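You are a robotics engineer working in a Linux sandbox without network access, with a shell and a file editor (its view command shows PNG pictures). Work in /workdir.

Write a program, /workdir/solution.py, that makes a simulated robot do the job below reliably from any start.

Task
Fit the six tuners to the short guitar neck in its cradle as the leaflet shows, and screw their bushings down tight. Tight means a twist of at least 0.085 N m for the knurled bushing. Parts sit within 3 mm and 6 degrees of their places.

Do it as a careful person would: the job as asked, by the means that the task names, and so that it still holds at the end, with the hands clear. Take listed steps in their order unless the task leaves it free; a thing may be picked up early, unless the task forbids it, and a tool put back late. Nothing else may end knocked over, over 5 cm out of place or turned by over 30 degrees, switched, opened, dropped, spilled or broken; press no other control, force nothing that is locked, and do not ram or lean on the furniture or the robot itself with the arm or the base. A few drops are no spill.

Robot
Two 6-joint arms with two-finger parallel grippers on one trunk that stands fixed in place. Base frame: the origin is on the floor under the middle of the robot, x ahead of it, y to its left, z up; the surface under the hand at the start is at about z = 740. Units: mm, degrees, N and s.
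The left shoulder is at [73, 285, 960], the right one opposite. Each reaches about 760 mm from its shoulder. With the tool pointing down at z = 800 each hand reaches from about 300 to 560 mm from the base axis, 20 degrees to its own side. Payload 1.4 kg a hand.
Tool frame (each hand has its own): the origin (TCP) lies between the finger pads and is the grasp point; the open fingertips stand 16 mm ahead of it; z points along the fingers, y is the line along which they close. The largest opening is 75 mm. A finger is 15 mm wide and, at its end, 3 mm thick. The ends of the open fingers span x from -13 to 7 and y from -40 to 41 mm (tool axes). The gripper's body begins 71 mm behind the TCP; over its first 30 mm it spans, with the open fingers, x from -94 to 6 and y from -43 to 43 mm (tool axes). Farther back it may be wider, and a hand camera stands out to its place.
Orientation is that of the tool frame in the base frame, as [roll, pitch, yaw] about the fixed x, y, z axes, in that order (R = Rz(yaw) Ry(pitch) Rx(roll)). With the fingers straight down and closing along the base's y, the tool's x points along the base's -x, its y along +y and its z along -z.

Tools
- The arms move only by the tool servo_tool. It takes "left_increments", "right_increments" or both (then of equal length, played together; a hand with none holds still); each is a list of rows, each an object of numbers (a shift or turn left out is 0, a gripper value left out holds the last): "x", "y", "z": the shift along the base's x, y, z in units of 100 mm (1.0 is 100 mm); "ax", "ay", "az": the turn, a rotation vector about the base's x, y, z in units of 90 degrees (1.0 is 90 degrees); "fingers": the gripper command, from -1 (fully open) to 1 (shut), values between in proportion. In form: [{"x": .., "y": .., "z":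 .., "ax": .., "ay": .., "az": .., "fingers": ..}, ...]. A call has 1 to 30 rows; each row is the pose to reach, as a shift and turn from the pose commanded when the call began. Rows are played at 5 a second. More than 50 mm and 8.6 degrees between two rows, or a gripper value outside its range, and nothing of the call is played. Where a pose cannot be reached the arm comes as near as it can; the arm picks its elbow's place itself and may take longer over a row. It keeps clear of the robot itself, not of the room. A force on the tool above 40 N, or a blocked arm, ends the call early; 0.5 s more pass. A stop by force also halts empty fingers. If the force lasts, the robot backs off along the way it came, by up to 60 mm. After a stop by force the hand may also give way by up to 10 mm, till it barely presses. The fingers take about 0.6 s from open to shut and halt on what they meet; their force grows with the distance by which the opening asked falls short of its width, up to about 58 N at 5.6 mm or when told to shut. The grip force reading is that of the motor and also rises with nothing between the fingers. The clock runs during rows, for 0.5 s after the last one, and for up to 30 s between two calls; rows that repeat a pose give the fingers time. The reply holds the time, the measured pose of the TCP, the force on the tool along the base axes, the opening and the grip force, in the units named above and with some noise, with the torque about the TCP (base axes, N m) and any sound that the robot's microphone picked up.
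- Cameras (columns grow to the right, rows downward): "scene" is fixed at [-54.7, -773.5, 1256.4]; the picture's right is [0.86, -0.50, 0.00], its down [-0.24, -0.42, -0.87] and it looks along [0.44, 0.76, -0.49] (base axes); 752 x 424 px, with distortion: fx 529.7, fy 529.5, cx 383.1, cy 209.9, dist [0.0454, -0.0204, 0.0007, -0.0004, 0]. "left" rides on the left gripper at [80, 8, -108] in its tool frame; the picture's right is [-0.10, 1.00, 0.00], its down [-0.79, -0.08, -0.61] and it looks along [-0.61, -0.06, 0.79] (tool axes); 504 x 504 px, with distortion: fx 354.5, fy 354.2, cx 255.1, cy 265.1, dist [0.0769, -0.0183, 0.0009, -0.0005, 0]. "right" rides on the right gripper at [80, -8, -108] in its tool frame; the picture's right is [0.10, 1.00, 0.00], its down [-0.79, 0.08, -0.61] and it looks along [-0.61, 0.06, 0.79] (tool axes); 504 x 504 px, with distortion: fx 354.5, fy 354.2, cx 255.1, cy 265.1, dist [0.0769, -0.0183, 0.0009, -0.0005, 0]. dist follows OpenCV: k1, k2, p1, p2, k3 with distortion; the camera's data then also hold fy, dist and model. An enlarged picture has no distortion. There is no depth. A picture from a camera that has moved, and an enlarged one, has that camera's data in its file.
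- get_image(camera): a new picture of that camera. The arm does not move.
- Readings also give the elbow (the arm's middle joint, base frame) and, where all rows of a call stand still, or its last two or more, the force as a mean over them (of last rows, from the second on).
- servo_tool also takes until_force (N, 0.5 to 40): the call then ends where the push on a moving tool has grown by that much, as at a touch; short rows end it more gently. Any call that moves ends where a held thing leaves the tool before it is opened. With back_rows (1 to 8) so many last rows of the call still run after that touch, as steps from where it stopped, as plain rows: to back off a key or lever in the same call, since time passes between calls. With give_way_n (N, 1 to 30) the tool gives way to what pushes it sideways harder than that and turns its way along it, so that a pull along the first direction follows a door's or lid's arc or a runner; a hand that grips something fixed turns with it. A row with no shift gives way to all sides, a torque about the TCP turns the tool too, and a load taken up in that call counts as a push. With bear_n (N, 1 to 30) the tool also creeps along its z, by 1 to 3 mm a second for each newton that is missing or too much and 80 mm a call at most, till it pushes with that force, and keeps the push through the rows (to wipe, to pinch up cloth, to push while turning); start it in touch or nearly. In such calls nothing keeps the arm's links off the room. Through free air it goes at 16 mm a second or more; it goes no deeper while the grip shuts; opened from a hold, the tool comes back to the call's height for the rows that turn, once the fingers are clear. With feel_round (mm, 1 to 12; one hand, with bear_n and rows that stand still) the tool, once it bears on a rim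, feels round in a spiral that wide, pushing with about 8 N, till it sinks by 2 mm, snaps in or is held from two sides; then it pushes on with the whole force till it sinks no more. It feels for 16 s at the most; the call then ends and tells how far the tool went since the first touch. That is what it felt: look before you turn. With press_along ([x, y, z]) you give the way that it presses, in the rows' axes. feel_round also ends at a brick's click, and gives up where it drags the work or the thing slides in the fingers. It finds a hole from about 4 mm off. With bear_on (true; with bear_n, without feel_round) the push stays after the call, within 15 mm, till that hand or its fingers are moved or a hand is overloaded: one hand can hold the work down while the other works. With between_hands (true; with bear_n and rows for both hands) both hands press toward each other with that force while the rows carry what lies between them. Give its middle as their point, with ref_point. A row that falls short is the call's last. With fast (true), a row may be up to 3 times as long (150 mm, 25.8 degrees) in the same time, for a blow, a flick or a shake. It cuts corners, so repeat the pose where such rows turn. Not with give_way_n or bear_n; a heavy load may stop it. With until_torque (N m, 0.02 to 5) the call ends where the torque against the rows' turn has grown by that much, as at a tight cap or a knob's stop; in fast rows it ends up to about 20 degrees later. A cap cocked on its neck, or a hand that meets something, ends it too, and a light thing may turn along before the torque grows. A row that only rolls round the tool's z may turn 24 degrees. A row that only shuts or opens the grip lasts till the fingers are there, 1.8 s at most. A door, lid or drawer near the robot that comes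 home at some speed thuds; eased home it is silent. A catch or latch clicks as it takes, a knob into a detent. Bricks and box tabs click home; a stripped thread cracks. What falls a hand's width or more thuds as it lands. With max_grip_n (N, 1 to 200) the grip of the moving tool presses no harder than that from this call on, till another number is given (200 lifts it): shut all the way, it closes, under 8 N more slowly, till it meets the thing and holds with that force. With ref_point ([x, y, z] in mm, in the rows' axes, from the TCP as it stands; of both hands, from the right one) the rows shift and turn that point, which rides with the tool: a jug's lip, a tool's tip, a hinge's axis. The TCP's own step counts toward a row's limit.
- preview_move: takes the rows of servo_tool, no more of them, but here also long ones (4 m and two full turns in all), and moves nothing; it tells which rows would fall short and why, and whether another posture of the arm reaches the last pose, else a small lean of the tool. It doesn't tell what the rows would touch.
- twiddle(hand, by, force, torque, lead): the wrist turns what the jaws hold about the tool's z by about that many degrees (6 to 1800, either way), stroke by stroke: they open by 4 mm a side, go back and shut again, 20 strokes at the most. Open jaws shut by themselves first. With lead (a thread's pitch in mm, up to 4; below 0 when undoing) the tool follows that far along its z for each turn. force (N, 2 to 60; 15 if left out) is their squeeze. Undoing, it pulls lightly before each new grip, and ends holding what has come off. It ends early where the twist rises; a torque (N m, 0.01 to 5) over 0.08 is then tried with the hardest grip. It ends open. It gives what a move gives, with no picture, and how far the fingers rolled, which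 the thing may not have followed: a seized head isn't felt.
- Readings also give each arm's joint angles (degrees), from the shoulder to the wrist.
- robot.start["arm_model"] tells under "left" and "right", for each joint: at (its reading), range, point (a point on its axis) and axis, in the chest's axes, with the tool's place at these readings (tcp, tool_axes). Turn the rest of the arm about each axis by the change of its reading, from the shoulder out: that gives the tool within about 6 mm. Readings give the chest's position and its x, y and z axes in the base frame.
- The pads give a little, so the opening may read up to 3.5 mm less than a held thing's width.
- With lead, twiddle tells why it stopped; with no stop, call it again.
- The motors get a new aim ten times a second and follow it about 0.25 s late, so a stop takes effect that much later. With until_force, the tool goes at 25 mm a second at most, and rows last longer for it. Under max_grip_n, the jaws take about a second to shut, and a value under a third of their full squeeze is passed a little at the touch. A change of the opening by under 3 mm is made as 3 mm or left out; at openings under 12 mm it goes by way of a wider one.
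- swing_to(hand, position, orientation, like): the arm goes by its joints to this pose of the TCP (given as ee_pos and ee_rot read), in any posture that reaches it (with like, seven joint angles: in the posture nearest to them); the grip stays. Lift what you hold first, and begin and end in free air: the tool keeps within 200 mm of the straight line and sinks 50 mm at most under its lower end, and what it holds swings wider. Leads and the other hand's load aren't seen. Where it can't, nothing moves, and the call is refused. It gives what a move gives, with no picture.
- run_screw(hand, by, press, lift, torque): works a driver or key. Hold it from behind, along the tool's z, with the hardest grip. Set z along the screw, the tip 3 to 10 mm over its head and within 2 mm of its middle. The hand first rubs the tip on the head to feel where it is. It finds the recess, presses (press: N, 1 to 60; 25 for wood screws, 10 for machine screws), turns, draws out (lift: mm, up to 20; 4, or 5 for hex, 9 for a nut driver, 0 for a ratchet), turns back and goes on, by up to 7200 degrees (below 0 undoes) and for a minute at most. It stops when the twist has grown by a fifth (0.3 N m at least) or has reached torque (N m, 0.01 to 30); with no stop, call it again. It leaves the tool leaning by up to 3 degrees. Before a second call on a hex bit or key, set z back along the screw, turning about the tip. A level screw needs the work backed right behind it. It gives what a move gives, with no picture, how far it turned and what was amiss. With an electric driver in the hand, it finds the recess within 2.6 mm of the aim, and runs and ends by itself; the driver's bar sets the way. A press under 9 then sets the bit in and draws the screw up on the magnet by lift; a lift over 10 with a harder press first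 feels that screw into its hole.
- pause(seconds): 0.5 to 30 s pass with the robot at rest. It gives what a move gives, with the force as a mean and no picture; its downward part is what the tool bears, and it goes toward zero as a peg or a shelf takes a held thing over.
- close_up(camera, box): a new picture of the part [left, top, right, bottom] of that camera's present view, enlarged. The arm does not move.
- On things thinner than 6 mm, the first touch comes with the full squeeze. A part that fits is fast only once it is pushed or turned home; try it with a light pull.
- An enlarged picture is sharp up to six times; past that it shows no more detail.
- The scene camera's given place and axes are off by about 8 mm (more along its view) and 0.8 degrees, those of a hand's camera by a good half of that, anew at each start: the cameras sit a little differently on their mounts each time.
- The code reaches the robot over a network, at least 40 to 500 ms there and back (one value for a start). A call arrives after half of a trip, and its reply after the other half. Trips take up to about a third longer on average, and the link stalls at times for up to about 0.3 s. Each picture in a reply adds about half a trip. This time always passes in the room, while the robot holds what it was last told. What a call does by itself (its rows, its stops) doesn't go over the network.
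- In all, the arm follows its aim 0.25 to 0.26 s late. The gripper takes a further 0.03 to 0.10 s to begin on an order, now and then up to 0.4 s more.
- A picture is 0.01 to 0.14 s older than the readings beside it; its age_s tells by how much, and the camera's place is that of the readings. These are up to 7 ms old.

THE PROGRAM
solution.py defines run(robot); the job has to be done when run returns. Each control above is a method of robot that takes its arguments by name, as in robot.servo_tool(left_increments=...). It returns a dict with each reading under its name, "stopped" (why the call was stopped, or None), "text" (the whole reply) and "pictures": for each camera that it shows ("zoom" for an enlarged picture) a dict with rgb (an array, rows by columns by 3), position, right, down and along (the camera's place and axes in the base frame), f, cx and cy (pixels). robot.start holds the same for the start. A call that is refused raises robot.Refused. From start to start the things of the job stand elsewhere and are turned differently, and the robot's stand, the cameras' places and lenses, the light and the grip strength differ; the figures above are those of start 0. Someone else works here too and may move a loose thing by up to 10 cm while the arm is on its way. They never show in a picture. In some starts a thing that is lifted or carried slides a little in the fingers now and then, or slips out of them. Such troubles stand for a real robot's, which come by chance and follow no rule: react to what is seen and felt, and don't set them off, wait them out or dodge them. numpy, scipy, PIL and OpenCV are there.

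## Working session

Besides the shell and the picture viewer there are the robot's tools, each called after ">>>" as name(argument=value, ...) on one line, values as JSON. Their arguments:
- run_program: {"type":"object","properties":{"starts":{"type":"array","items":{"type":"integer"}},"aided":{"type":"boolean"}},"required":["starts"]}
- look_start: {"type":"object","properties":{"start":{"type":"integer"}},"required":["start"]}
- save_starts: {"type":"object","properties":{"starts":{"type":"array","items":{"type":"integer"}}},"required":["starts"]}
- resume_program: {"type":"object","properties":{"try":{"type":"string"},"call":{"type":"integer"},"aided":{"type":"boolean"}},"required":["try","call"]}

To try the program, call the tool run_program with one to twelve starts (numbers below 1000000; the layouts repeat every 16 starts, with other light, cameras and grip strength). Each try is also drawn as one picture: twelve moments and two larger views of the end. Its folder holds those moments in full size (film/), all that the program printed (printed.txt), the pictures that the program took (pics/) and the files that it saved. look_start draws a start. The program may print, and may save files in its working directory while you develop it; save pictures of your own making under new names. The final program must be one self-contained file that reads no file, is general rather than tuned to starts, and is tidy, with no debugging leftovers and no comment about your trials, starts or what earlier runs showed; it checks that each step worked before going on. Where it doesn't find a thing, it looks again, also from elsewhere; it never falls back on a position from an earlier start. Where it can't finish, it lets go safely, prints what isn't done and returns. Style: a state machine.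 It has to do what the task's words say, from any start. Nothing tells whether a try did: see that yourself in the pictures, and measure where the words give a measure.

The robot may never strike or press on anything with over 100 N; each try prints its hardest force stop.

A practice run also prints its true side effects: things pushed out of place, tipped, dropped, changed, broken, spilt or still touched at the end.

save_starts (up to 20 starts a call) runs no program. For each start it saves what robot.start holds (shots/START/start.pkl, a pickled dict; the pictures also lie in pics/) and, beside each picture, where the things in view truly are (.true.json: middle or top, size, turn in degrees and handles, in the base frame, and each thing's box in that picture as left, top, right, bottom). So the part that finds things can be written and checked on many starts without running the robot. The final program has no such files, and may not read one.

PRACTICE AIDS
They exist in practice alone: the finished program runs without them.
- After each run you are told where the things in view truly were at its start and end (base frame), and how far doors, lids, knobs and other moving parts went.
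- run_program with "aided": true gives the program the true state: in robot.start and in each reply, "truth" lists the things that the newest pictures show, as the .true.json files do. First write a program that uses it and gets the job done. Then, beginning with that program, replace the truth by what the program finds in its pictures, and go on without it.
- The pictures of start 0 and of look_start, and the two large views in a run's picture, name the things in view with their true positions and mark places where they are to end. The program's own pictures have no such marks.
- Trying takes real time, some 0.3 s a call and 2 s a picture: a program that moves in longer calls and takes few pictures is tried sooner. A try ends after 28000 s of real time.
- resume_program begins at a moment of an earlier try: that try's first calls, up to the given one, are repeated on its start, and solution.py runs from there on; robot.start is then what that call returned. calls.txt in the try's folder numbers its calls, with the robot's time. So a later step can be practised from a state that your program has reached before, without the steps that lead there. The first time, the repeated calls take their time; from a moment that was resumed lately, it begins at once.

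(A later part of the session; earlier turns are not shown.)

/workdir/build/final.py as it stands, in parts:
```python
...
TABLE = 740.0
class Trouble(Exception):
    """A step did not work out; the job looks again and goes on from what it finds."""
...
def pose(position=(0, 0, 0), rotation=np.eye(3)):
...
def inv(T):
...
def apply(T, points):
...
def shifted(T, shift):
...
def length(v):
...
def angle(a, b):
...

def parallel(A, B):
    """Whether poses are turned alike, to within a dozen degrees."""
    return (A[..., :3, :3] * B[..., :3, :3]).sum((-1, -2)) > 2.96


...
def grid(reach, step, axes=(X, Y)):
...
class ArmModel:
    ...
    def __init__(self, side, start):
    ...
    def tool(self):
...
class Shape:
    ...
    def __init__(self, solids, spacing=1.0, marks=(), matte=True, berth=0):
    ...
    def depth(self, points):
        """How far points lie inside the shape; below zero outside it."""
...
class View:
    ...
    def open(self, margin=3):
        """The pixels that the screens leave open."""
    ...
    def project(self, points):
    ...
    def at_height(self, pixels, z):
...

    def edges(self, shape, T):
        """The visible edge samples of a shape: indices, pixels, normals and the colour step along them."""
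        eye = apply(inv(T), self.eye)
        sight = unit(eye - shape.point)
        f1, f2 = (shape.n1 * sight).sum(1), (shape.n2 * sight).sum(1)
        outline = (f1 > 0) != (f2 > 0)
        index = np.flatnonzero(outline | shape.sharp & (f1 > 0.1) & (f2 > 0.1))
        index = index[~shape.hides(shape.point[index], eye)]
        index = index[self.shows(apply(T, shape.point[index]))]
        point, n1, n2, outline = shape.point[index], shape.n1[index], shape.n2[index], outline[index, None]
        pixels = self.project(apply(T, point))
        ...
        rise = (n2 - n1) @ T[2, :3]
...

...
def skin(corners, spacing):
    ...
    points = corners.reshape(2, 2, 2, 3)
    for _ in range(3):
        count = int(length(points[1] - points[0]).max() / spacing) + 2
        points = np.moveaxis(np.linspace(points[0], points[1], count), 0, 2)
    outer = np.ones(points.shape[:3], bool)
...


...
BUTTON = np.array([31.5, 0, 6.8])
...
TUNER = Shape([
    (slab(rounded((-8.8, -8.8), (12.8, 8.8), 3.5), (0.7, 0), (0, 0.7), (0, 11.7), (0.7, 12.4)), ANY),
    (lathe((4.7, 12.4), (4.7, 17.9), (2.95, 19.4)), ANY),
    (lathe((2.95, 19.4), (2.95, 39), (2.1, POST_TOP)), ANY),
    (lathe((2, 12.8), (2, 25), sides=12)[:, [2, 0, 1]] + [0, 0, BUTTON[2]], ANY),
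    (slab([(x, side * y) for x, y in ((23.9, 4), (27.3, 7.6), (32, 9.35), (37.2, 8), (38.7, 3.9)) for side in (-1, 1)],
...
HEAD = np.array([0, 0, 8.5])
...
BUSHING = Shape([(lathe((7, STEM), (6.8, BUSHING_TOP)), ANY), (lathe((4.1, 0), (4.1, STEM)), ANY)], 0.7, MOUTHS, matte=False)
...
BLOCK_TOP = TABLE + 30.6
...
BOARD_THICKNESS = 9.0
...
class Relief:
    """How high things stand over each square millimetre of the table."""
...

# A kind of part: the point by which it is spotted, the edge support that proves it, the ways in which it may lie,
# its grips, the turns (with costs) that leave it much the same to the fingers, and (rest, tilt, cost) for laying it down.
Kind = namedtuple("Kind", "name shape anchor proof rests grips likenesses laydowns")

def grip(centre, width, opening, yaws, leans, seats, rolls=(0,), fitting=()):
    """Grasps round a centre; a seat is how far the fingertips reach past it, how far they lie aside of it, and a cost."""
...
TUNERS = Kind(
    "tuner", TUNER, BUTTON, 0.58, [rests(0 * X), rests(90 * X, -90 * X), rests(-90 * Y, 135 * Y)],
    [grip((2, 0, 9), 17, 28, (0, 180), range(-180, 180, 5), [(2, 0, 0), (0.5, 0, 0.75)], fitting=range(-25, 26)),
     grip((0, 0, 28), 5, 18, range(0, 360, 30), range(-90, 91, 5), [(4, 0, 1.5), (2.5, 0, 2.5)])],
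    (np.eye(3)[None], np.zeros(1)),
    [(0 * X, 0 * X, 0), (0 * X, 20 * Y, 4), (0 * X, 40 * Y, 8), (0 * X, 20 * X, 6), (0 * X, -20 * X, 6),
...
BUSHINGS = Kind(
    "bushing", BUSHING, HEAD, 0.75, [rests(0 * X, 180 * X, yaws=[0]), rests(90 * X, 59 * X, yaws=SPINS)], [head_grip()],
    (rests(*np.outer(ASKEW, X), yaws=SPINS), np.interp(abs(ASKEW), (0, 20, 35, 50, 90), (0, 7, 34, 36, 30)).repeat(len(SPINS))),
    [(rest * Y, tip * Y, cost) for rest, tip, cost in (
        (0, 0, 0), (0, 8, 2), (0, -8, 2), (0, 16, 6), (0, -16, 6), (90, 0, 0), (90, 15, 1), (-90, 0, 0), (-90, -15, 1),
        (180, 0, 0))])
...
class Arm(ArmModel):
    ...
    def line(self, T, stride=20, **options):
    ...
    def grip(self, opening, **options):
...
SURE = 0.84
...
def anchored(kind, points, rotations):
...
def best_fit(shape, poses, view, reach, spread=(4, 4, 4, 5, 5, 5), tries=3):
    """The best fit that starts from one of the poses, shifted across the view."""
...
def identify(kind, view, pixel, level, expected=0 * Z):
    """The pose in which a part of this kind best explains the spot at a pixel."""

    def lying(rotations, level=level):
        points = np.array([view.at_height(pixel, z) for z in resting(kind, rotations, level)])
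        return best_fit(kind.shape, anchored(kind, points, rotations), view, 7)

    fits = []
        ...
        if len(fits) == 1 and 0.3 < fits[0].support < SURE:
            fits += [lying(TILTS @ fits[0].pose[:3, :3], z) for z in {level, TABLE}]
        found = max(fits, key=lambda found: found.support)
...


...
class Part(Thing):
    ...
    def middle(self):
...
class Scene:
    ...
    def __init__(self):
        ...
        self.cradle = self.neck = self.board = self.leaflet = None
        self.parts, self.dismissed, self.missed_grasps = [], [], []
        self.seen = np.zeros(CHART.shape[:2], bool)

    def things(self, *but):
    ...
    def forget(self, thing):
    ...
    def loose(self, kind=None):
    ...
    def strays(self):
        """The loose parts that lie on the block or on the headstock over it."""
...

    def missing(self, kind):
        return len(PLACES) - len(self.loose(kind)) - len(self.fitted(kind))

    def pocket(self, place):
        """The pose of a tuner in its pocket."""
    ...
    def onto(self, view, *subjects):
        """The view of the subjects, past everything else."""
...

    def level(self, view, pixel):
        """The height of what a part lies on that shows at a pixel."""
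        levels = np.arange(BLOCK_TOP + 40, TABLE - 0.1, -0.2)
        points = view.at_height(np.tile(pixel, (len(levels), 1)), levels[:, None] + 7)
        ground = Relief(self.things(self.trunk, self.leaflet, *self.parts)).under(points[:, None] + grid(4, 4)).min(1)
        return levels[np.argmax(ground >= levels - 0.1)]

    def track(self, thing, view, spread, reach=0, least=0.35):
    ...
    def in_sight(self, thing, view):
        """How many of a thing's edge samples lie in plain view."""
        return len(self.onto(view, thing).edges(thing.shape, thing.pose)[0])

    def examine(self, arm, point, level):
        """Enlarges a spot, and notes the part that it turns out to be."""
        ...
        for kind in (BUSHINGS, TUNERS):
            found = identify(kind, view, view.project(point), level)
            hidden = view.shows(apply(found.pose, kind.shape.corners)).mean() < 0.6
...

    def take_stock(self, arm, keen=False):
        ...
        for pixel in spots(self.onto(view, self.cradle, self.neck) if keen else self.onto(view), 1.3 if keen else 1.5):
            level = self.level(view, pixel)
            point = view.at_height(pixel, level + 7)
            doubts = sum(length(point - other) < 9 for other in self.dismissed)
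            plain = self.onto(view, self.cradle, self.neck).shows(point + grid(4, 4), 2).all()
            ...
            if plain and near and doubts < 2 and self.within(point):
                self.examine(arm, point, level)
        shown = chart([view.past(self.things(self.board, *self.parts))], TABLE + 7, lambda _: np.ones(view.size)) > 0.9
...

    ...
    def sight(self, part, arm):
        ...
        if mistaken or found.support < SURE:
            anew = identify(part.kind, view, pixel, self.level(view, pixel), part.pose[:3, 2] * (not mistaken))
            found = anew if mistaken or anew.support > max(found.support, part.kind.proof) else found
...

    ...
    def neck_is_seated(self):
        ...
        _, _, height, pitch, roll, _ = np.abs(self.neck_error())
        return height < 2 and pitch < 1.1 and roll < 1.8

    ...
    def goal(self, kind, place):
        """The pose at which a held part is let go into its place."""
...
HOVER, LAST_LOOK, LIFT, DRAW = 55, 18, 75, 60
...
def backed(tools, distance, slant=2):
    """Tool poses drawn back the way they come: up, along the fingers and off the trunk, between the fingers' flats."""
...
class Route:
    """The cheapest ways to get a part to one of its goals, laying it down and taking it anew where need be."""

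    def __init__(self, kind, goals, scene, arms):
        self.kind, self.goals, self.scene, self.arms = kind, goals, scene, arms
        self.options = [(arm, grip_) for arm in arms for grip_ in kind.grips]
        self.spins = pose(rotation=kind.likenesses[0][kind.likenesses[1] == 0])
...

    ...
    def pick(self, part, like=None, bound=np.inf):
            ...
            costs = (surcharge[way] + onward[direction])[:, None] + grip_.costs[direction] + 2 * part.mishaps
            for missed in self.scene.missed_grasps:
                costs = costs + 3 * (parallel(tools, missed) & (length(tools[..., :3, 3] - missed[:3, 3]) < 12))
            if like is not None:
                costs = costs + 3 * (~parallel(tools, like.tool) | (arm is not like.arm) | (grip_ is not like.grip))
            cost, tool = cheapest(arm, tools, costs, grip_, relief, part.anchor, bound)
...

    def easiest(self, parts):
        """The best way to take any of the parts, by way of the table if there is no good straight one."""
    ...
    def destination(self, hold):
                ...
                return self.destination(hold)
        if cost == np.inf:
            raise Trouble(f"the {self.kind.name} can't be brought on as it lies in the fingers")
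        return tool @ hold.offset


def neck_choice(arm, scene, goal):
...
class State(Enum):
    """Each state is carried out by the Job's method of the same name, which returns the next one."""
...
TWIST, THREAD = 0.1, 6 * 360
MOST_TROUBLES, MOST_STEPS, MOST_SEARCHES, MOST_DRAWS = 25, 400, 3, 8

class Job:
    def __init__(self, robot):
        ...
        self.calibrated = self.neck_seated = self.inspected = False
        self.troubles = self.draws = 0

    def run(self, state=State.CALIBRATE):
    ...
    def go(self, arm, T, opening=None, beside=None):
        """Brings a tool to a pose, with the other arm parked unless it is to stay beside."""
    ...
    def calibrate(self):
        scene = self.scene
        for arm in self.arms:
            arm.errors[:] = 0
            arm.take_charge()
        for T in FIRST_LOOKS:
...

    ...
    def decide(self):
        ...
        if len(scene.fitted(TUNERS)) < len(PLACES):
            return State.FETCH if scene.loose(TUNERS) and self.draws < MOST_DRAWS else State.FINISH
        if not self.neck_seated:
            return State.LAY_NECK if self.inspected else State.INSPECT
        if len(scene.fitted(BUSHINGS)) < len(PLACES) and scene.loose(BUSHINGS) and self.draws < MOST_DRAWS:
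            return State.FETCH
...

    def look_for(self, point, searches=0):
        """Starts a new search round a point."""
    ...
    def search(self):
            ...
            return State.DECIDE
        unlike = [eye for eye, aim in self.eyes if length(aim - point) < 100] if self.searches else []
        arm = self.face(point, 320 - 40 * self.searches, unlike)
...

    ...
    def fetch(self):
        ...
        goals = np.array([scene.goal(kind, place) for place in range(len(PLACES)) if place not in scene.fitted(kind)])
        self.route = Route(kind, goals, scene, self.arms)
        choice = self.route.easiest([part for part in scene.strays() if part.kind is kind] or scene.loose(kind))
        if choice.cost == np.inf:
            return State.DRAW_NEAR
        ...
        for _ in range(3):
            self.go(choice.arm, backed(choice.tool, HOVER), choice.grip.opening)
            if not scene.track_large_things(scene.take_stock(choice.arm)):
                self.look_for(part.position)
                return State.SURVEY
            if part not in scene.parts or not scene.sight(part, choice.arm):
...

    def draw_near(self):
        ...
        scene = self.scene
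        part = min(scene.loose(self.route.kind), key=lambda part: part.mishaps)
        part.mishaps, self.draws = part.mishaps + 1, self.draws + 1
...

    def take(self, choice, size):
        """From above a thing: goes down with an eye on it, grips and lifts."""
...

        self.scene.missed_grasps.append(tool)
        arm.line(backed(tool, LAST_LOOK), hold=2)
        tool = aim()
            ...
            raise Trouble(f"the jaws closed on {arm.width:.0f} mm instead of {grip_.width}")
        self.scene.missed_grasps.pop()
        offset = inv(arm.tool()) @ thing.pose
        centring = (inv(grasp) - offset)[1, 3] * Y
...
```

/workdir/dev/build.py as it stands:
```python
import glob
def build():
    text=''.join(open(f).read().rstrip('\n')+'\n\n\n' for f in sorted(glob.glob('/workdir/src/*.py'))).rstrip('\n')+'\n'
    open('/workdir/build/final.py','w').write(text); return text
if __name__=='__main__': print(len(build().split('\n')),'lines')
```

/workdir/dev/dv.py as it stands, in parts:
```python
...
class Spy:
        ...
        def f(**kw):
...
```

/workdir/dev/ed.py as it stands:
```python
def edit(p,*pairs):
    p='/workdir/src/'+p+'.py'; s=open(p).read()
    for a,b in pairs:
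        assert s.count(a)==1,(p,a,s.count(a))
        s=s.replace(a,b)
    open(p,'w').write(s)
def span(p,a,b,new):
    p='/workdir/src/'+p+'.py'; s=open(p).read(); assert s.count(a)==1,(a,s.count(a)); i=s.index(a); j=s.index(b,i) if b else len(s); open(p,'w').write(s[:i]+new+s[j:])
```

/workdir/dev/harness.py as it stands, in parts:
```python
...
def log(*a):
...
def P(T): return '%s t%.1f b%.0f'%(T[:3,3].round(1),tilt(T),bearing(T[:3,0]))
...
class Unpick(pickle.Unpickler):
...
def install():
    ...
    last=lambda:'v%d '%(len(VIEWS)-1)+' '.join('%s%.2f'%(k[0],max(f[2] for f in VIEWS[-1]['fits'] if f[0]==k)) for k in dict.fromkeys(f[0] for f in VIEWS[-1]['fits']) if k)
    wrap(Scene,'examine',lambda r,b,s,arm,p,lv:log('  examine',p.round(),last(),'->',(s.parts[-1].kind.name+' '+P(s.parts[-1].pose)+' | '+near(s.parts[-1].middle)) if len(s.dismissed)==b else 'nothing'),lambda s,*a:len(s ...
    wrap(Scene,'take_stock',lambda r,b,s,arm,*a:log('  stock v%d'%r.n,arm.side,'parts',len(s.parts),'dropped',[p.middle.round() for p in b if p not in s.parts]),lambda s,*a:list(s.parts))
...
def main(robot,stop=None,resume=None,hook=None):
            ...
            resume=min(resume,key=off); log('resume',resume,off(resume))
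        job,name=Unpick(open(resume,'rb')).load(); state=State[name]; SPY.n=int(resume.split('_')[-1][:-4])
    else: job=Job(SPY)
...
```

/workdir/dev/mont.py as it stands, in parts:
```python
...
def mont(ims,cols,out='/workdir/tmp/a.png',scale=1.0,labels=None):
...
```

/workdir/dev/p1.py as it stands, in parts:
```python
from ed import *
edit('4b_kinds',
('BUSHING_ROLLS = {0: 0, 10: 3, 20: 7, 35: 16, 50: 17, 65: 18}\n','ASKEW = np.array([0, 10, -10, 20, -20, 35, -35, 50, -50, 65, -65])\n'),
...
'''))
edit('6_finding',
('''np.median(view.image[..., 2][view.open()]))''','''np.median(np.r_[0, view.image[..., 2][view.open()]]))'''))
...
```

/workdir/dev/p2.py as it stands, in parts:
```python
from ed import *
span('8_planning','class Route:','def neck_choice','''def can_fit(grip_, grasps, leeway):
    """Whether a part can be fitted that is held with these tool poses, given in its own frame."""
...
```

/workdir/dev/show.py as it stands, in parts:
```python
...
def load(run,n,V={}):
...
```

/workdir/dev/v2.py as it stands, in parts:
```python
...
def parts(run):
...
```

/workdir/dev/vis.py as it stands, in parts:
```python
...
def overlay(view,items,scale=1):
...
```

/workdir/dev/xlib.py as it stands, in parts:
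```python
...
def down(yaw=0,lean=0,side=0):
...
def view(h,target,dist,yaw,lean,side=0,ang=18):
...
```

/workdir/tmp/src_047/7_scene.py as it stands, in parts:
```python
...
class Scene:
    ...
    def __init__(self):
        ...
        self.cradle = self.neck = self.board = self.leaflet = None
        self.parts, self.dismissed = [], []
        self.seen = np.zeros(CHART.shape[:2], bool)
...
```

View /workdir/tmp/a.png

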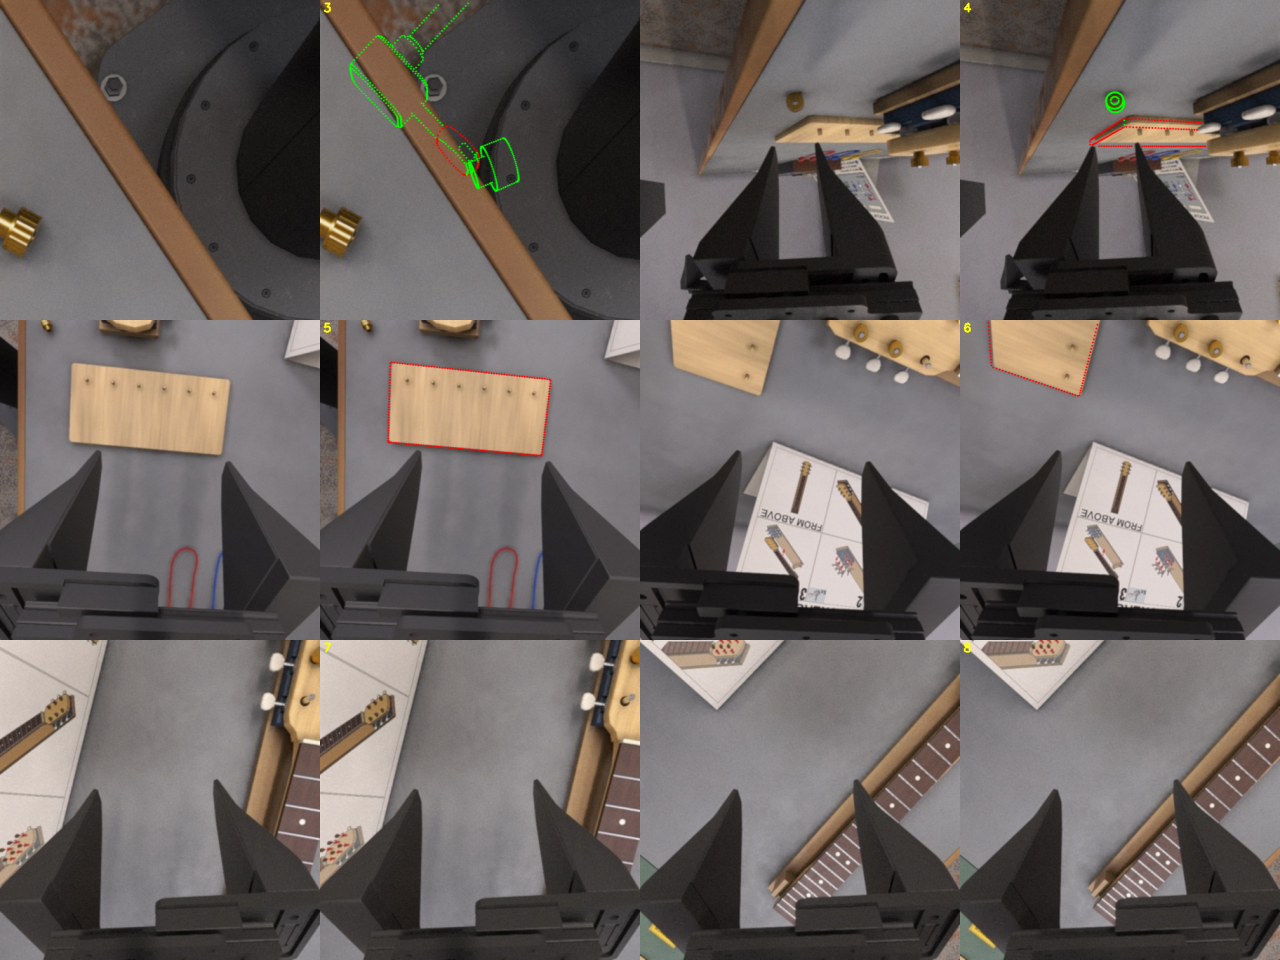

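```bash
cd /workdir/dev; python3 - <<'EOF'
from ed import *
edit('1_geometry',
('''def parallel(A, B):
    """Whether poses are turned alike, to within a dozen degrees."""
    return (A[..., :3, :3] * B[..., :3, :3]).sum((-1, -2)) > 2.96
''','''def twist(A, B):
    """The angle by which poses are turned against each other."""
    return np.degrees(np.arccos(np.clip((A[..., :3, :3] * B[..., :3, :3]).sum((-1, -2)) / 2 - 0.5, -1, 1)))
'''))
edit('3_vision',
('''    def edges(self, shape, T):
''','''    def buries(self, points):
        """Which of the points lie deep inside a screen."""
        return np.any([thing.shape.depth(apply(inv(thing.pose), points)) > 3 for thing in self.screens], axis=0)

    def edges(self, shape, T):
'''))
edit('6_finding',
('''        return best_fit(kind.shape, anchored(kind, points, rotations), view, 7)
''','''        found = best_fit(kind.shape, anchored(kind, points, rotations), view, 7)
        return found._replace(support=found.support * (1 - view.buries(apply(found.pose, kind.shape.point)).mean()))
'''),
("for z in {level, TABLE}]","for z in {level, max(level - BOARD_THICKNESS, TABLE)}]"),
('''"""The pose in which a part of this kind best explains the spot at a pixel."""''','''"""The pose in which a part of this kind, lying on a level, best explains the spot at a pixel."""'''))
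edit('7_scene',
("self.parts, self.dismissed, self.missed_grasps = [], [], []","self.parts, self.dismissed = [], []"),
('''    def missing(self, kind):
''','''    def wanted(self, kind):
        """The parts that may be taken next; strays are in the way, and so come first."""
        return [part for part in self.strays() if part.kind is kind] or self.loose(kind)

    def missing(self, kind):
'''),
('''    def level(self, view, pixel):
        """The height of what a part lies on that shows at a pixel."""
        levels = np.arange(BLOCK_TOP + 40, TABLE - 0.1, -0.2)
        points = view.at_height(np.tile(pixel, (len(levels), 1)), levels[:, None] + 7)
        ground = Relief(self.things(self.trunk, self.leaflet, *self.parts)).under(points[:, None] + grid(4, 4)).min(1)
        return levels[np.argmax(ground >= levels - 0.1)]
''','''    def level(self, view, pixel, overhang=0):
        """The height of what a part lies on that shows at a pixel, where it may overhang that by so much."""
        levels = np.arange(BLOCK_TOP + 40, TABLE - 0.1, -0.2)
        points = view.at_height(np.tile(pixel, (len(levels), 1)), levels[:, None] + 7)
        relief = Relief(self.things(self.trunk, self.leaflet, *self.parts))
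        return levels[np.argmax(relief.under(points[:, None] + grid(4, 4), overhang).min(1) >= levels - 0.1)]

    def identify(self, kind, view, pixel, expected=0 * Z):
        """The best fit of a part at a pixel, lying on what is under that spot or on something higher beside it."""
        under, beside = [self.level(view, pixel, overhang) for overhang in (0, kind.overhang)]
        found = identify(kind, view, pixel, under, expected)
        if beside > under + 10 and found.support < SURE:
            return max(found, identify(kind, view, pixel, beside, expected), key=lambda found: found.support)
        return found
'''),
('''        """How many of a thing's edge samples lie in plain view."""
        return len(self.onto(view, thing).edges(thing.shape, thing.pose)[0])
''','''        """How many of a thing's edge samples lie in plain view from above."""
        points = apply(thing.pose, thing.shape.point[self.onto(view, thing).edges(thing.shape, thing.pose)[0]])
        return (angle(view.eye - points, Z) < 60).sum()
'''),
("    def examine(self, arm, point, level):","    def examine(self, arm, point):"),
("found = identify(kind, view, view.project(point), level)","found = self.identify(kind, view, view.project(point))"),
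('''            level = self.level(view, pixel)
            point = view.at_height(pixel, level + 7)
''','''            point = view.at_height(pixel, self.level(view, pixel) + 7)
'''),
("self.examine(arm, point, level)","self.examine(arm, point)"),
("anew = identify(part.kind, view, pixel, self.level(view, pixel), part.pose[:3, 2] * (not mistaken))","anew = self.identify(part.kind, view, pixel, part.pose[:3, 2] * (not mistaken))"),
("return height < 2 and pitch","return height < 3 and pitch"))
edit('4b_kinds',
('''# A kind of part: the point by which it is spotted, the edge support that proves it, the ways in which it may lie,
# its grips, the turns (with costs) that leave it much the same to the fingers, and (rest, tilt, cost) for laying it down.
Kind = namedtuple("Kind", "name shape anchor proof rests grips likenesses laydowns")''',
'''# A kind of part: the point by which it is spotted and how far that may overhang what it lies on, the edge support that
# proves it, the ways in which it may lie, its grips, the turns (with costs) that leave it much the same to the fingers,
# and (rest, tilt, cost) for laying it down.
Kind = namedtuple("Kind", "name shape anchor overhang proof rests grips likenesses laydowns")'''),
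('"tuner", TUNER, BUTTON, 0.58,','"tuner", TUNER, BUTTON, 30, 0.58,'),
('"bushing", BUSHING, HEAD, 0.75,','"bushing", BUSHING, HEAD, 8, 0.75,'))
edit('8_planning',
('''    def __init__(self, kind, goals, scene, arms):
        self.kind, self.goals, self.scene, self.arms = kind, goals, scene, arms
''','''    def __init__(self, kind, goals, scene, arms, failed):
        self.kind, self.goals, self.scene, self.arms, self.failed = kind, goals, scene, arms, failed
'''),
('''            for missed in self.scene.missed_grasps:
                costs = costs + 3 * (parallel(tools, missed) & (length(tools[..., :3, 3] - missed[:3, 3]) < 12))
''','''            for failed in self.failed:
                costs = costs + np.maximum(4 - twist(tools, failed) / 10, 0) * (length(failed[:3, 3] - part.middle) < 30)
'''),
("(~parallel(tools, like.tool) |","((twist(tools, like.tool) > 11.5) |"))
edit('9_job',
("MOST_TROUBLES, MOST_STEPS, MOST_SEARCHES, MOST_DRAWS = 25, 400, 3, 8","MOST_TROUBLES, MOST_STEPS, MOST_SEARCHES, MOST_FETCHES, MOST_DRAWS = 30, 700, 3, 60, 8"),
("        self.troubles = self.draws = 0\n","        self.failed_grasps = ()\n        self.troubles = self.fetches = self.draws = 0\n"),
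('''        scene = self.scene
        if scene.neck is None:
            return State.SURVEY
''','''        scene, patient = self.scene, self.fetches < MOST_FETCHES and self.draws < MOST_DRAWS
        if scene.neck is None:
            return State.SURVEY
'''),
("scene.loose(TUNERS) and self.draws < MOST_DRAWS else","scene.loose(TUNERS) and patient else"),
("scene.loose(BUSHINGS) and self.draws < MOST_DRAWS:","scene.loose(BUSHINGS) and patient:"),
("unlike = [eye for eye, aim in self.eyes if length(aim - point) < 100] if self.searches else []",
 "unlike = [eye for eye, aim in self.eyes if length(aim - point) < 100][-2:] if self.searches or self.draws else []"),
('''        self.route = Route(kind, goals, scene, self.arms)
        choice = self.route.easiest([part for part in scene.strays() if part.kind is kind] or scene.loose(kind))
''','''        self.route, self.fetches = Route(kind, goals, scene, self.arms, self.failed_grasps), self.fetches + 1
        choice = self.route.easiest(scene.wanted(kind))
'''),
('''        for _ in range(3):
            self.go(choice.arm, backed(choice.tool, HOVER), choice.grip.opening)
            if not''','''        for _ in range(3):
            self.approach(choice)
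            if not'''),
('''            self.go(choice.arm, backed(choice.tool, HOVER), choice.grip.opening)
        self.take(choice, 75)
        return State.CARRY
''','''            self.approach(choice)
        self.take(choice, 75)
        self.failed_grasps = self.route.failed
        return State.CARRY

    def approach(self, choice):
        """Goes to hover over a grasp, which counts as failed till the part is in the fingers."""
        self.failed_grasps += (choice.tool,)
        self.go(choice.arm, backed(choice.tool, HOVER), choice.grip.opening)
'''),
("part = min(scene.loose(self.route.kind), key","part = min(scene.wanted(self.route.kind), key"),
('''        if cost == np.inf:
            raise Trouble(f"there is no way to take a {part.kind.name}")
''','''        if cost == np.inf:
            scene.forget(part)
            self.look_for(part.position)
            raise Trouble(f"there is no way to take a {part.kind.name}")
'''),
("        self.scene.missed_grasps.append(tool)\n",""),
("        self.scene.missed_grasps.pop()\n",""))
s=open('harness.py').read()
s=s.replace("lambda r,b,s,arm,p,lv:log('  examine'","lambda r,b,s,arm,p:log('  examine'")
s=s.replace("state=State[name]; SPY.n","state=State[name]; job.__dict__.setdefault('fetches',0); job.__dict__.setdefault('failed_grasps',()); SPY.n")
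open('harness.py','w').write(s)
EOF
cd ..; python3 dev/build.py; cat dev/show.py; cat dev/rv.py | head -40
```

```text
2322 lines
"""python3 dev/show.py run n[,n..] [KINDS] : views with best fits -> tmp/a.png"""
from dv import *
def load(run,n,V={}):
    if run not in V: V[run]=pickle.load(open('/workdir/runs/%s/views.pkl'%run,'rb'))
    d=V[run][n]; a=FakeArm(d); a.lens=dict(rgb=cv2.imread('/workdir/runs/%s/pics/000_%s.png'%(run,a.side))[...,::-1]) if os.path.exists('/workdir/runs/%s/pics/000_%s.png'%(run,a.side)) else None
    v=View(dict(d,rgb=cv2.imread('/workdir/runs/%s/v%04d.jpg'%(run,n))[...,::-1]),a); v.d=d; return v
def screens(v,f): return v.past([Thing(getattr(F,n),T) for n,T in f[3] if n and hasattr(F,n)])
if __name__=='__main__':
    ims=[]; mode=sys.argv[3] if len(sys.argv)>3 else 'both'
    for n in map(int,sys.argv[2].split(',')):
        v=load(sys.argv[1],n); raw=overlay(v,[]); im=raw.copy()
        if mode!='raw':
            fs=v.d['fits']; print(n,[(f[0],round(f[2],2),f[1][:3,3].round(1),round(tilt(f[1]))) for f in fs][-6:])
            for k in dict.fromkeys(f[0] for f in fs):
                f=max([f for f in fs if f[0]==k],key=lambda f:f[2])
                if k:
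                    idx,px,_,col=screens(v,f).edges(getattr(F,k),f[1])
                    for p,c in zip(px,col): cv2.circle(im,tuple((p*16).astype(int)),14,(0,0,255) if c.any() else (0,255,0),-1,cv2.LINE_AA,4)
        cv2.putText(im,str(n),(5,18),0,.6,(0,255,255),2)
        ims+=[raw,im] if mode=='both' else [im]
    ims=[cv2.resize(i,(504,504)) for i in ims]; c=min(len(ims),4 if len(ims)>6 else 3 if len(ims)!=4 else 2)
    ims+=[ims[0]*0]*(-len(ims)%c); out=np.vstack([np.hstack(ims[i:i+c]) for i in range(0,len(ims),c)])
    if c>2: out=cv2.resize(out,None,fx=1280/out.shape[1],fy=1280/out.shape[1],interpolation=cv2.INTER_AREA)
    cv2.imwrite('/workdir/tmp/a.png',out)
from xp import *
import glob,os
from mont import mont
DM={'right':np.load('/workdir/tmp/y_right.npy')[12:18],'left':np.array([-1,-3.2,5.2,-0.63,0.24,0.07])}
def views(run):
    L=pickle.load(open(run+'/log.pkl','rb')); fs=sorted(glob.glob(run+'/pics/*zoom.png'),key=lambda f:int(os.path.basename(f).split('_')[0])); out=[]; last=None
    E=[]
    for e in L:
        if 'left_ee_pos' in e['r']: last=e['r']
        if e['name']=='close_up': E.append((e,last))
    for (e,last),f in zip(E,fs[-len(E):]):
        h=e['kw']['camera']; p=dict(e['r']['pics']['zoom'],rgb=cv2.imread(f)[...,::-1])
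        rp=pose(last[h+'_ee_pos'],Rotation.from_euler('xyz',last[h+'_ee_rot'],degrees=True).as_matrix())
        M=inv(rp)@pose(p['position'],np.array([p['right'],p['down'],p['along']]).T); u,_,w=np.linalg.svd(M[:3,:3]); M[:3,:3]=u@w
        v=View(p,e['tool'][h]@nudged(M,DM[h]),[(Shape(finger_solids(last[h+'_gripper_width'])),e['tool'][h],1.0)]); v.tool=e['tool'][h]; v.truth=e['r'].get('truth',[]); v.n=e['n']; v.name=os.path.basename(f); v.last=last; out.append(v)
    return out
```

```bash
cd /workdir/dev; cat > s1.py <<'EOF'
from harness import *
from show import load
job,_=Unpick(open('/workdir/runs/061_start209/states/FETCH_102.pkl','rb')).load()
sc=job.scene
T=[p for p in sc.parts if p.kind is TUNERS]
near=lambda xy:min(T,key=lambda p:length(p.middle[:2]-xy))
a,b=near([337,-210]),near([398,-228]); a.place=2; a.pose=sc.pocket(2); sc.forget(b)
ims=[]
for n in (0,4):
    v=load('063_start209',n); v=sc.onto(v)
    px=v.project(apply(sc.pocket(5),BUTTON))
    t=time.time(); f=sc.identify(TUNERS,v,px); print(n,sc.level(v,px),sc.level(v,px,30),P(f.pose),f.pose[:3,2],f.support,time.time()-t)
    ims.append(overlay(v,[(TUNER,f.pose)]))
    b.pose=f.pose; sc.parts.append(b)
    goals=np.array([sc.goal(TUNERS,k) for k in (0,1,3,4,5)])
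    r=Route(TUNERS,goals,sc,job.arms,()); t=time.time(); c=r.easiest([b]); print(c.cost,c.arm.side,c.grip.width,P(c.tool),time.time()-t)
    sc.forget(b)
mont(ims,2)
EOF
python3 s1.py
```

```text
0 739.999999999984 770.5999999999909 [294.8 -48.4 766.8] t17.1 b-179 [-0.29  0.01  0.96] 0.7140665467406001 4.011855840682983
0.4204401695334867 right 17 [287.6 -48.1 786.7] t167.9 b-179 0.11809515953063965
4 739.999999999984 770.5999999999909 [294.7 -47.7 773.8] t27.4 b-179 [-0.46 -0.03  0.89] 0.8633277909720646 3.3050148487091064
0.7681184963642964 right 17 [285.2 -48.3 792.5] t162.5 b-179 0.10586428642272949
```

View /workdir/tmp/a.png

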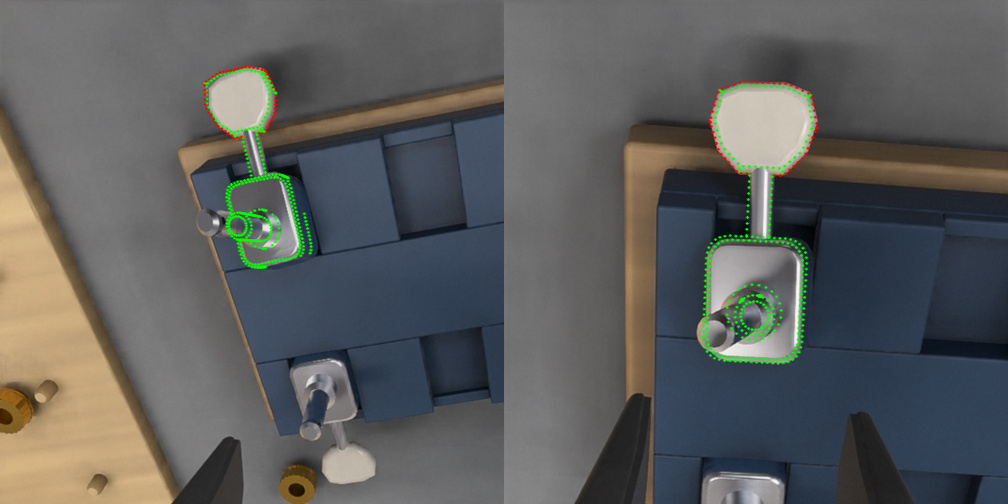

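```bash
cd /workdir; cat > tmp/hookdrop.txt <<'EOF'
def hook(job,state):
    rng=np.random.default_rng(int(abs(job.right.q[0]*1000+job.left.q[1]*100000)))
    enter=Job.enter; count={'tuner':0,'bushing':0}
    def dropping(self,*a):
        name=self.hold.thing.kind.name
        if rng.random()<0.45 and count[name]<3:
            count[name]+=1; arm=self.hold.arm
            s=[*rng.uniform(-5,5,2),-rng.uniform(0,15)] if rng.random()<0.6 else [*rng.uniform(-25,25,2),rng.uniform(0,25)]
            arm.line(shifted(arm.tool(),s)); arm.grip(arm.width+8); arm.grip(0); self.troubles-=1
            self.hold.thing.mishaps=2
            raise Trouble('INJECTED drop %s %s'%(name,np.round(s)))
        return enter(self,*a)
    Job.enter=dropping
EOF
python3 dev/go.py '=s.name in ("FINISH","SCREW") or j.troubles>8 or j.robot.last["clock"]>2600' - "$(cat tmp/hookdrop.txt)"
```

```text
(no output)
```

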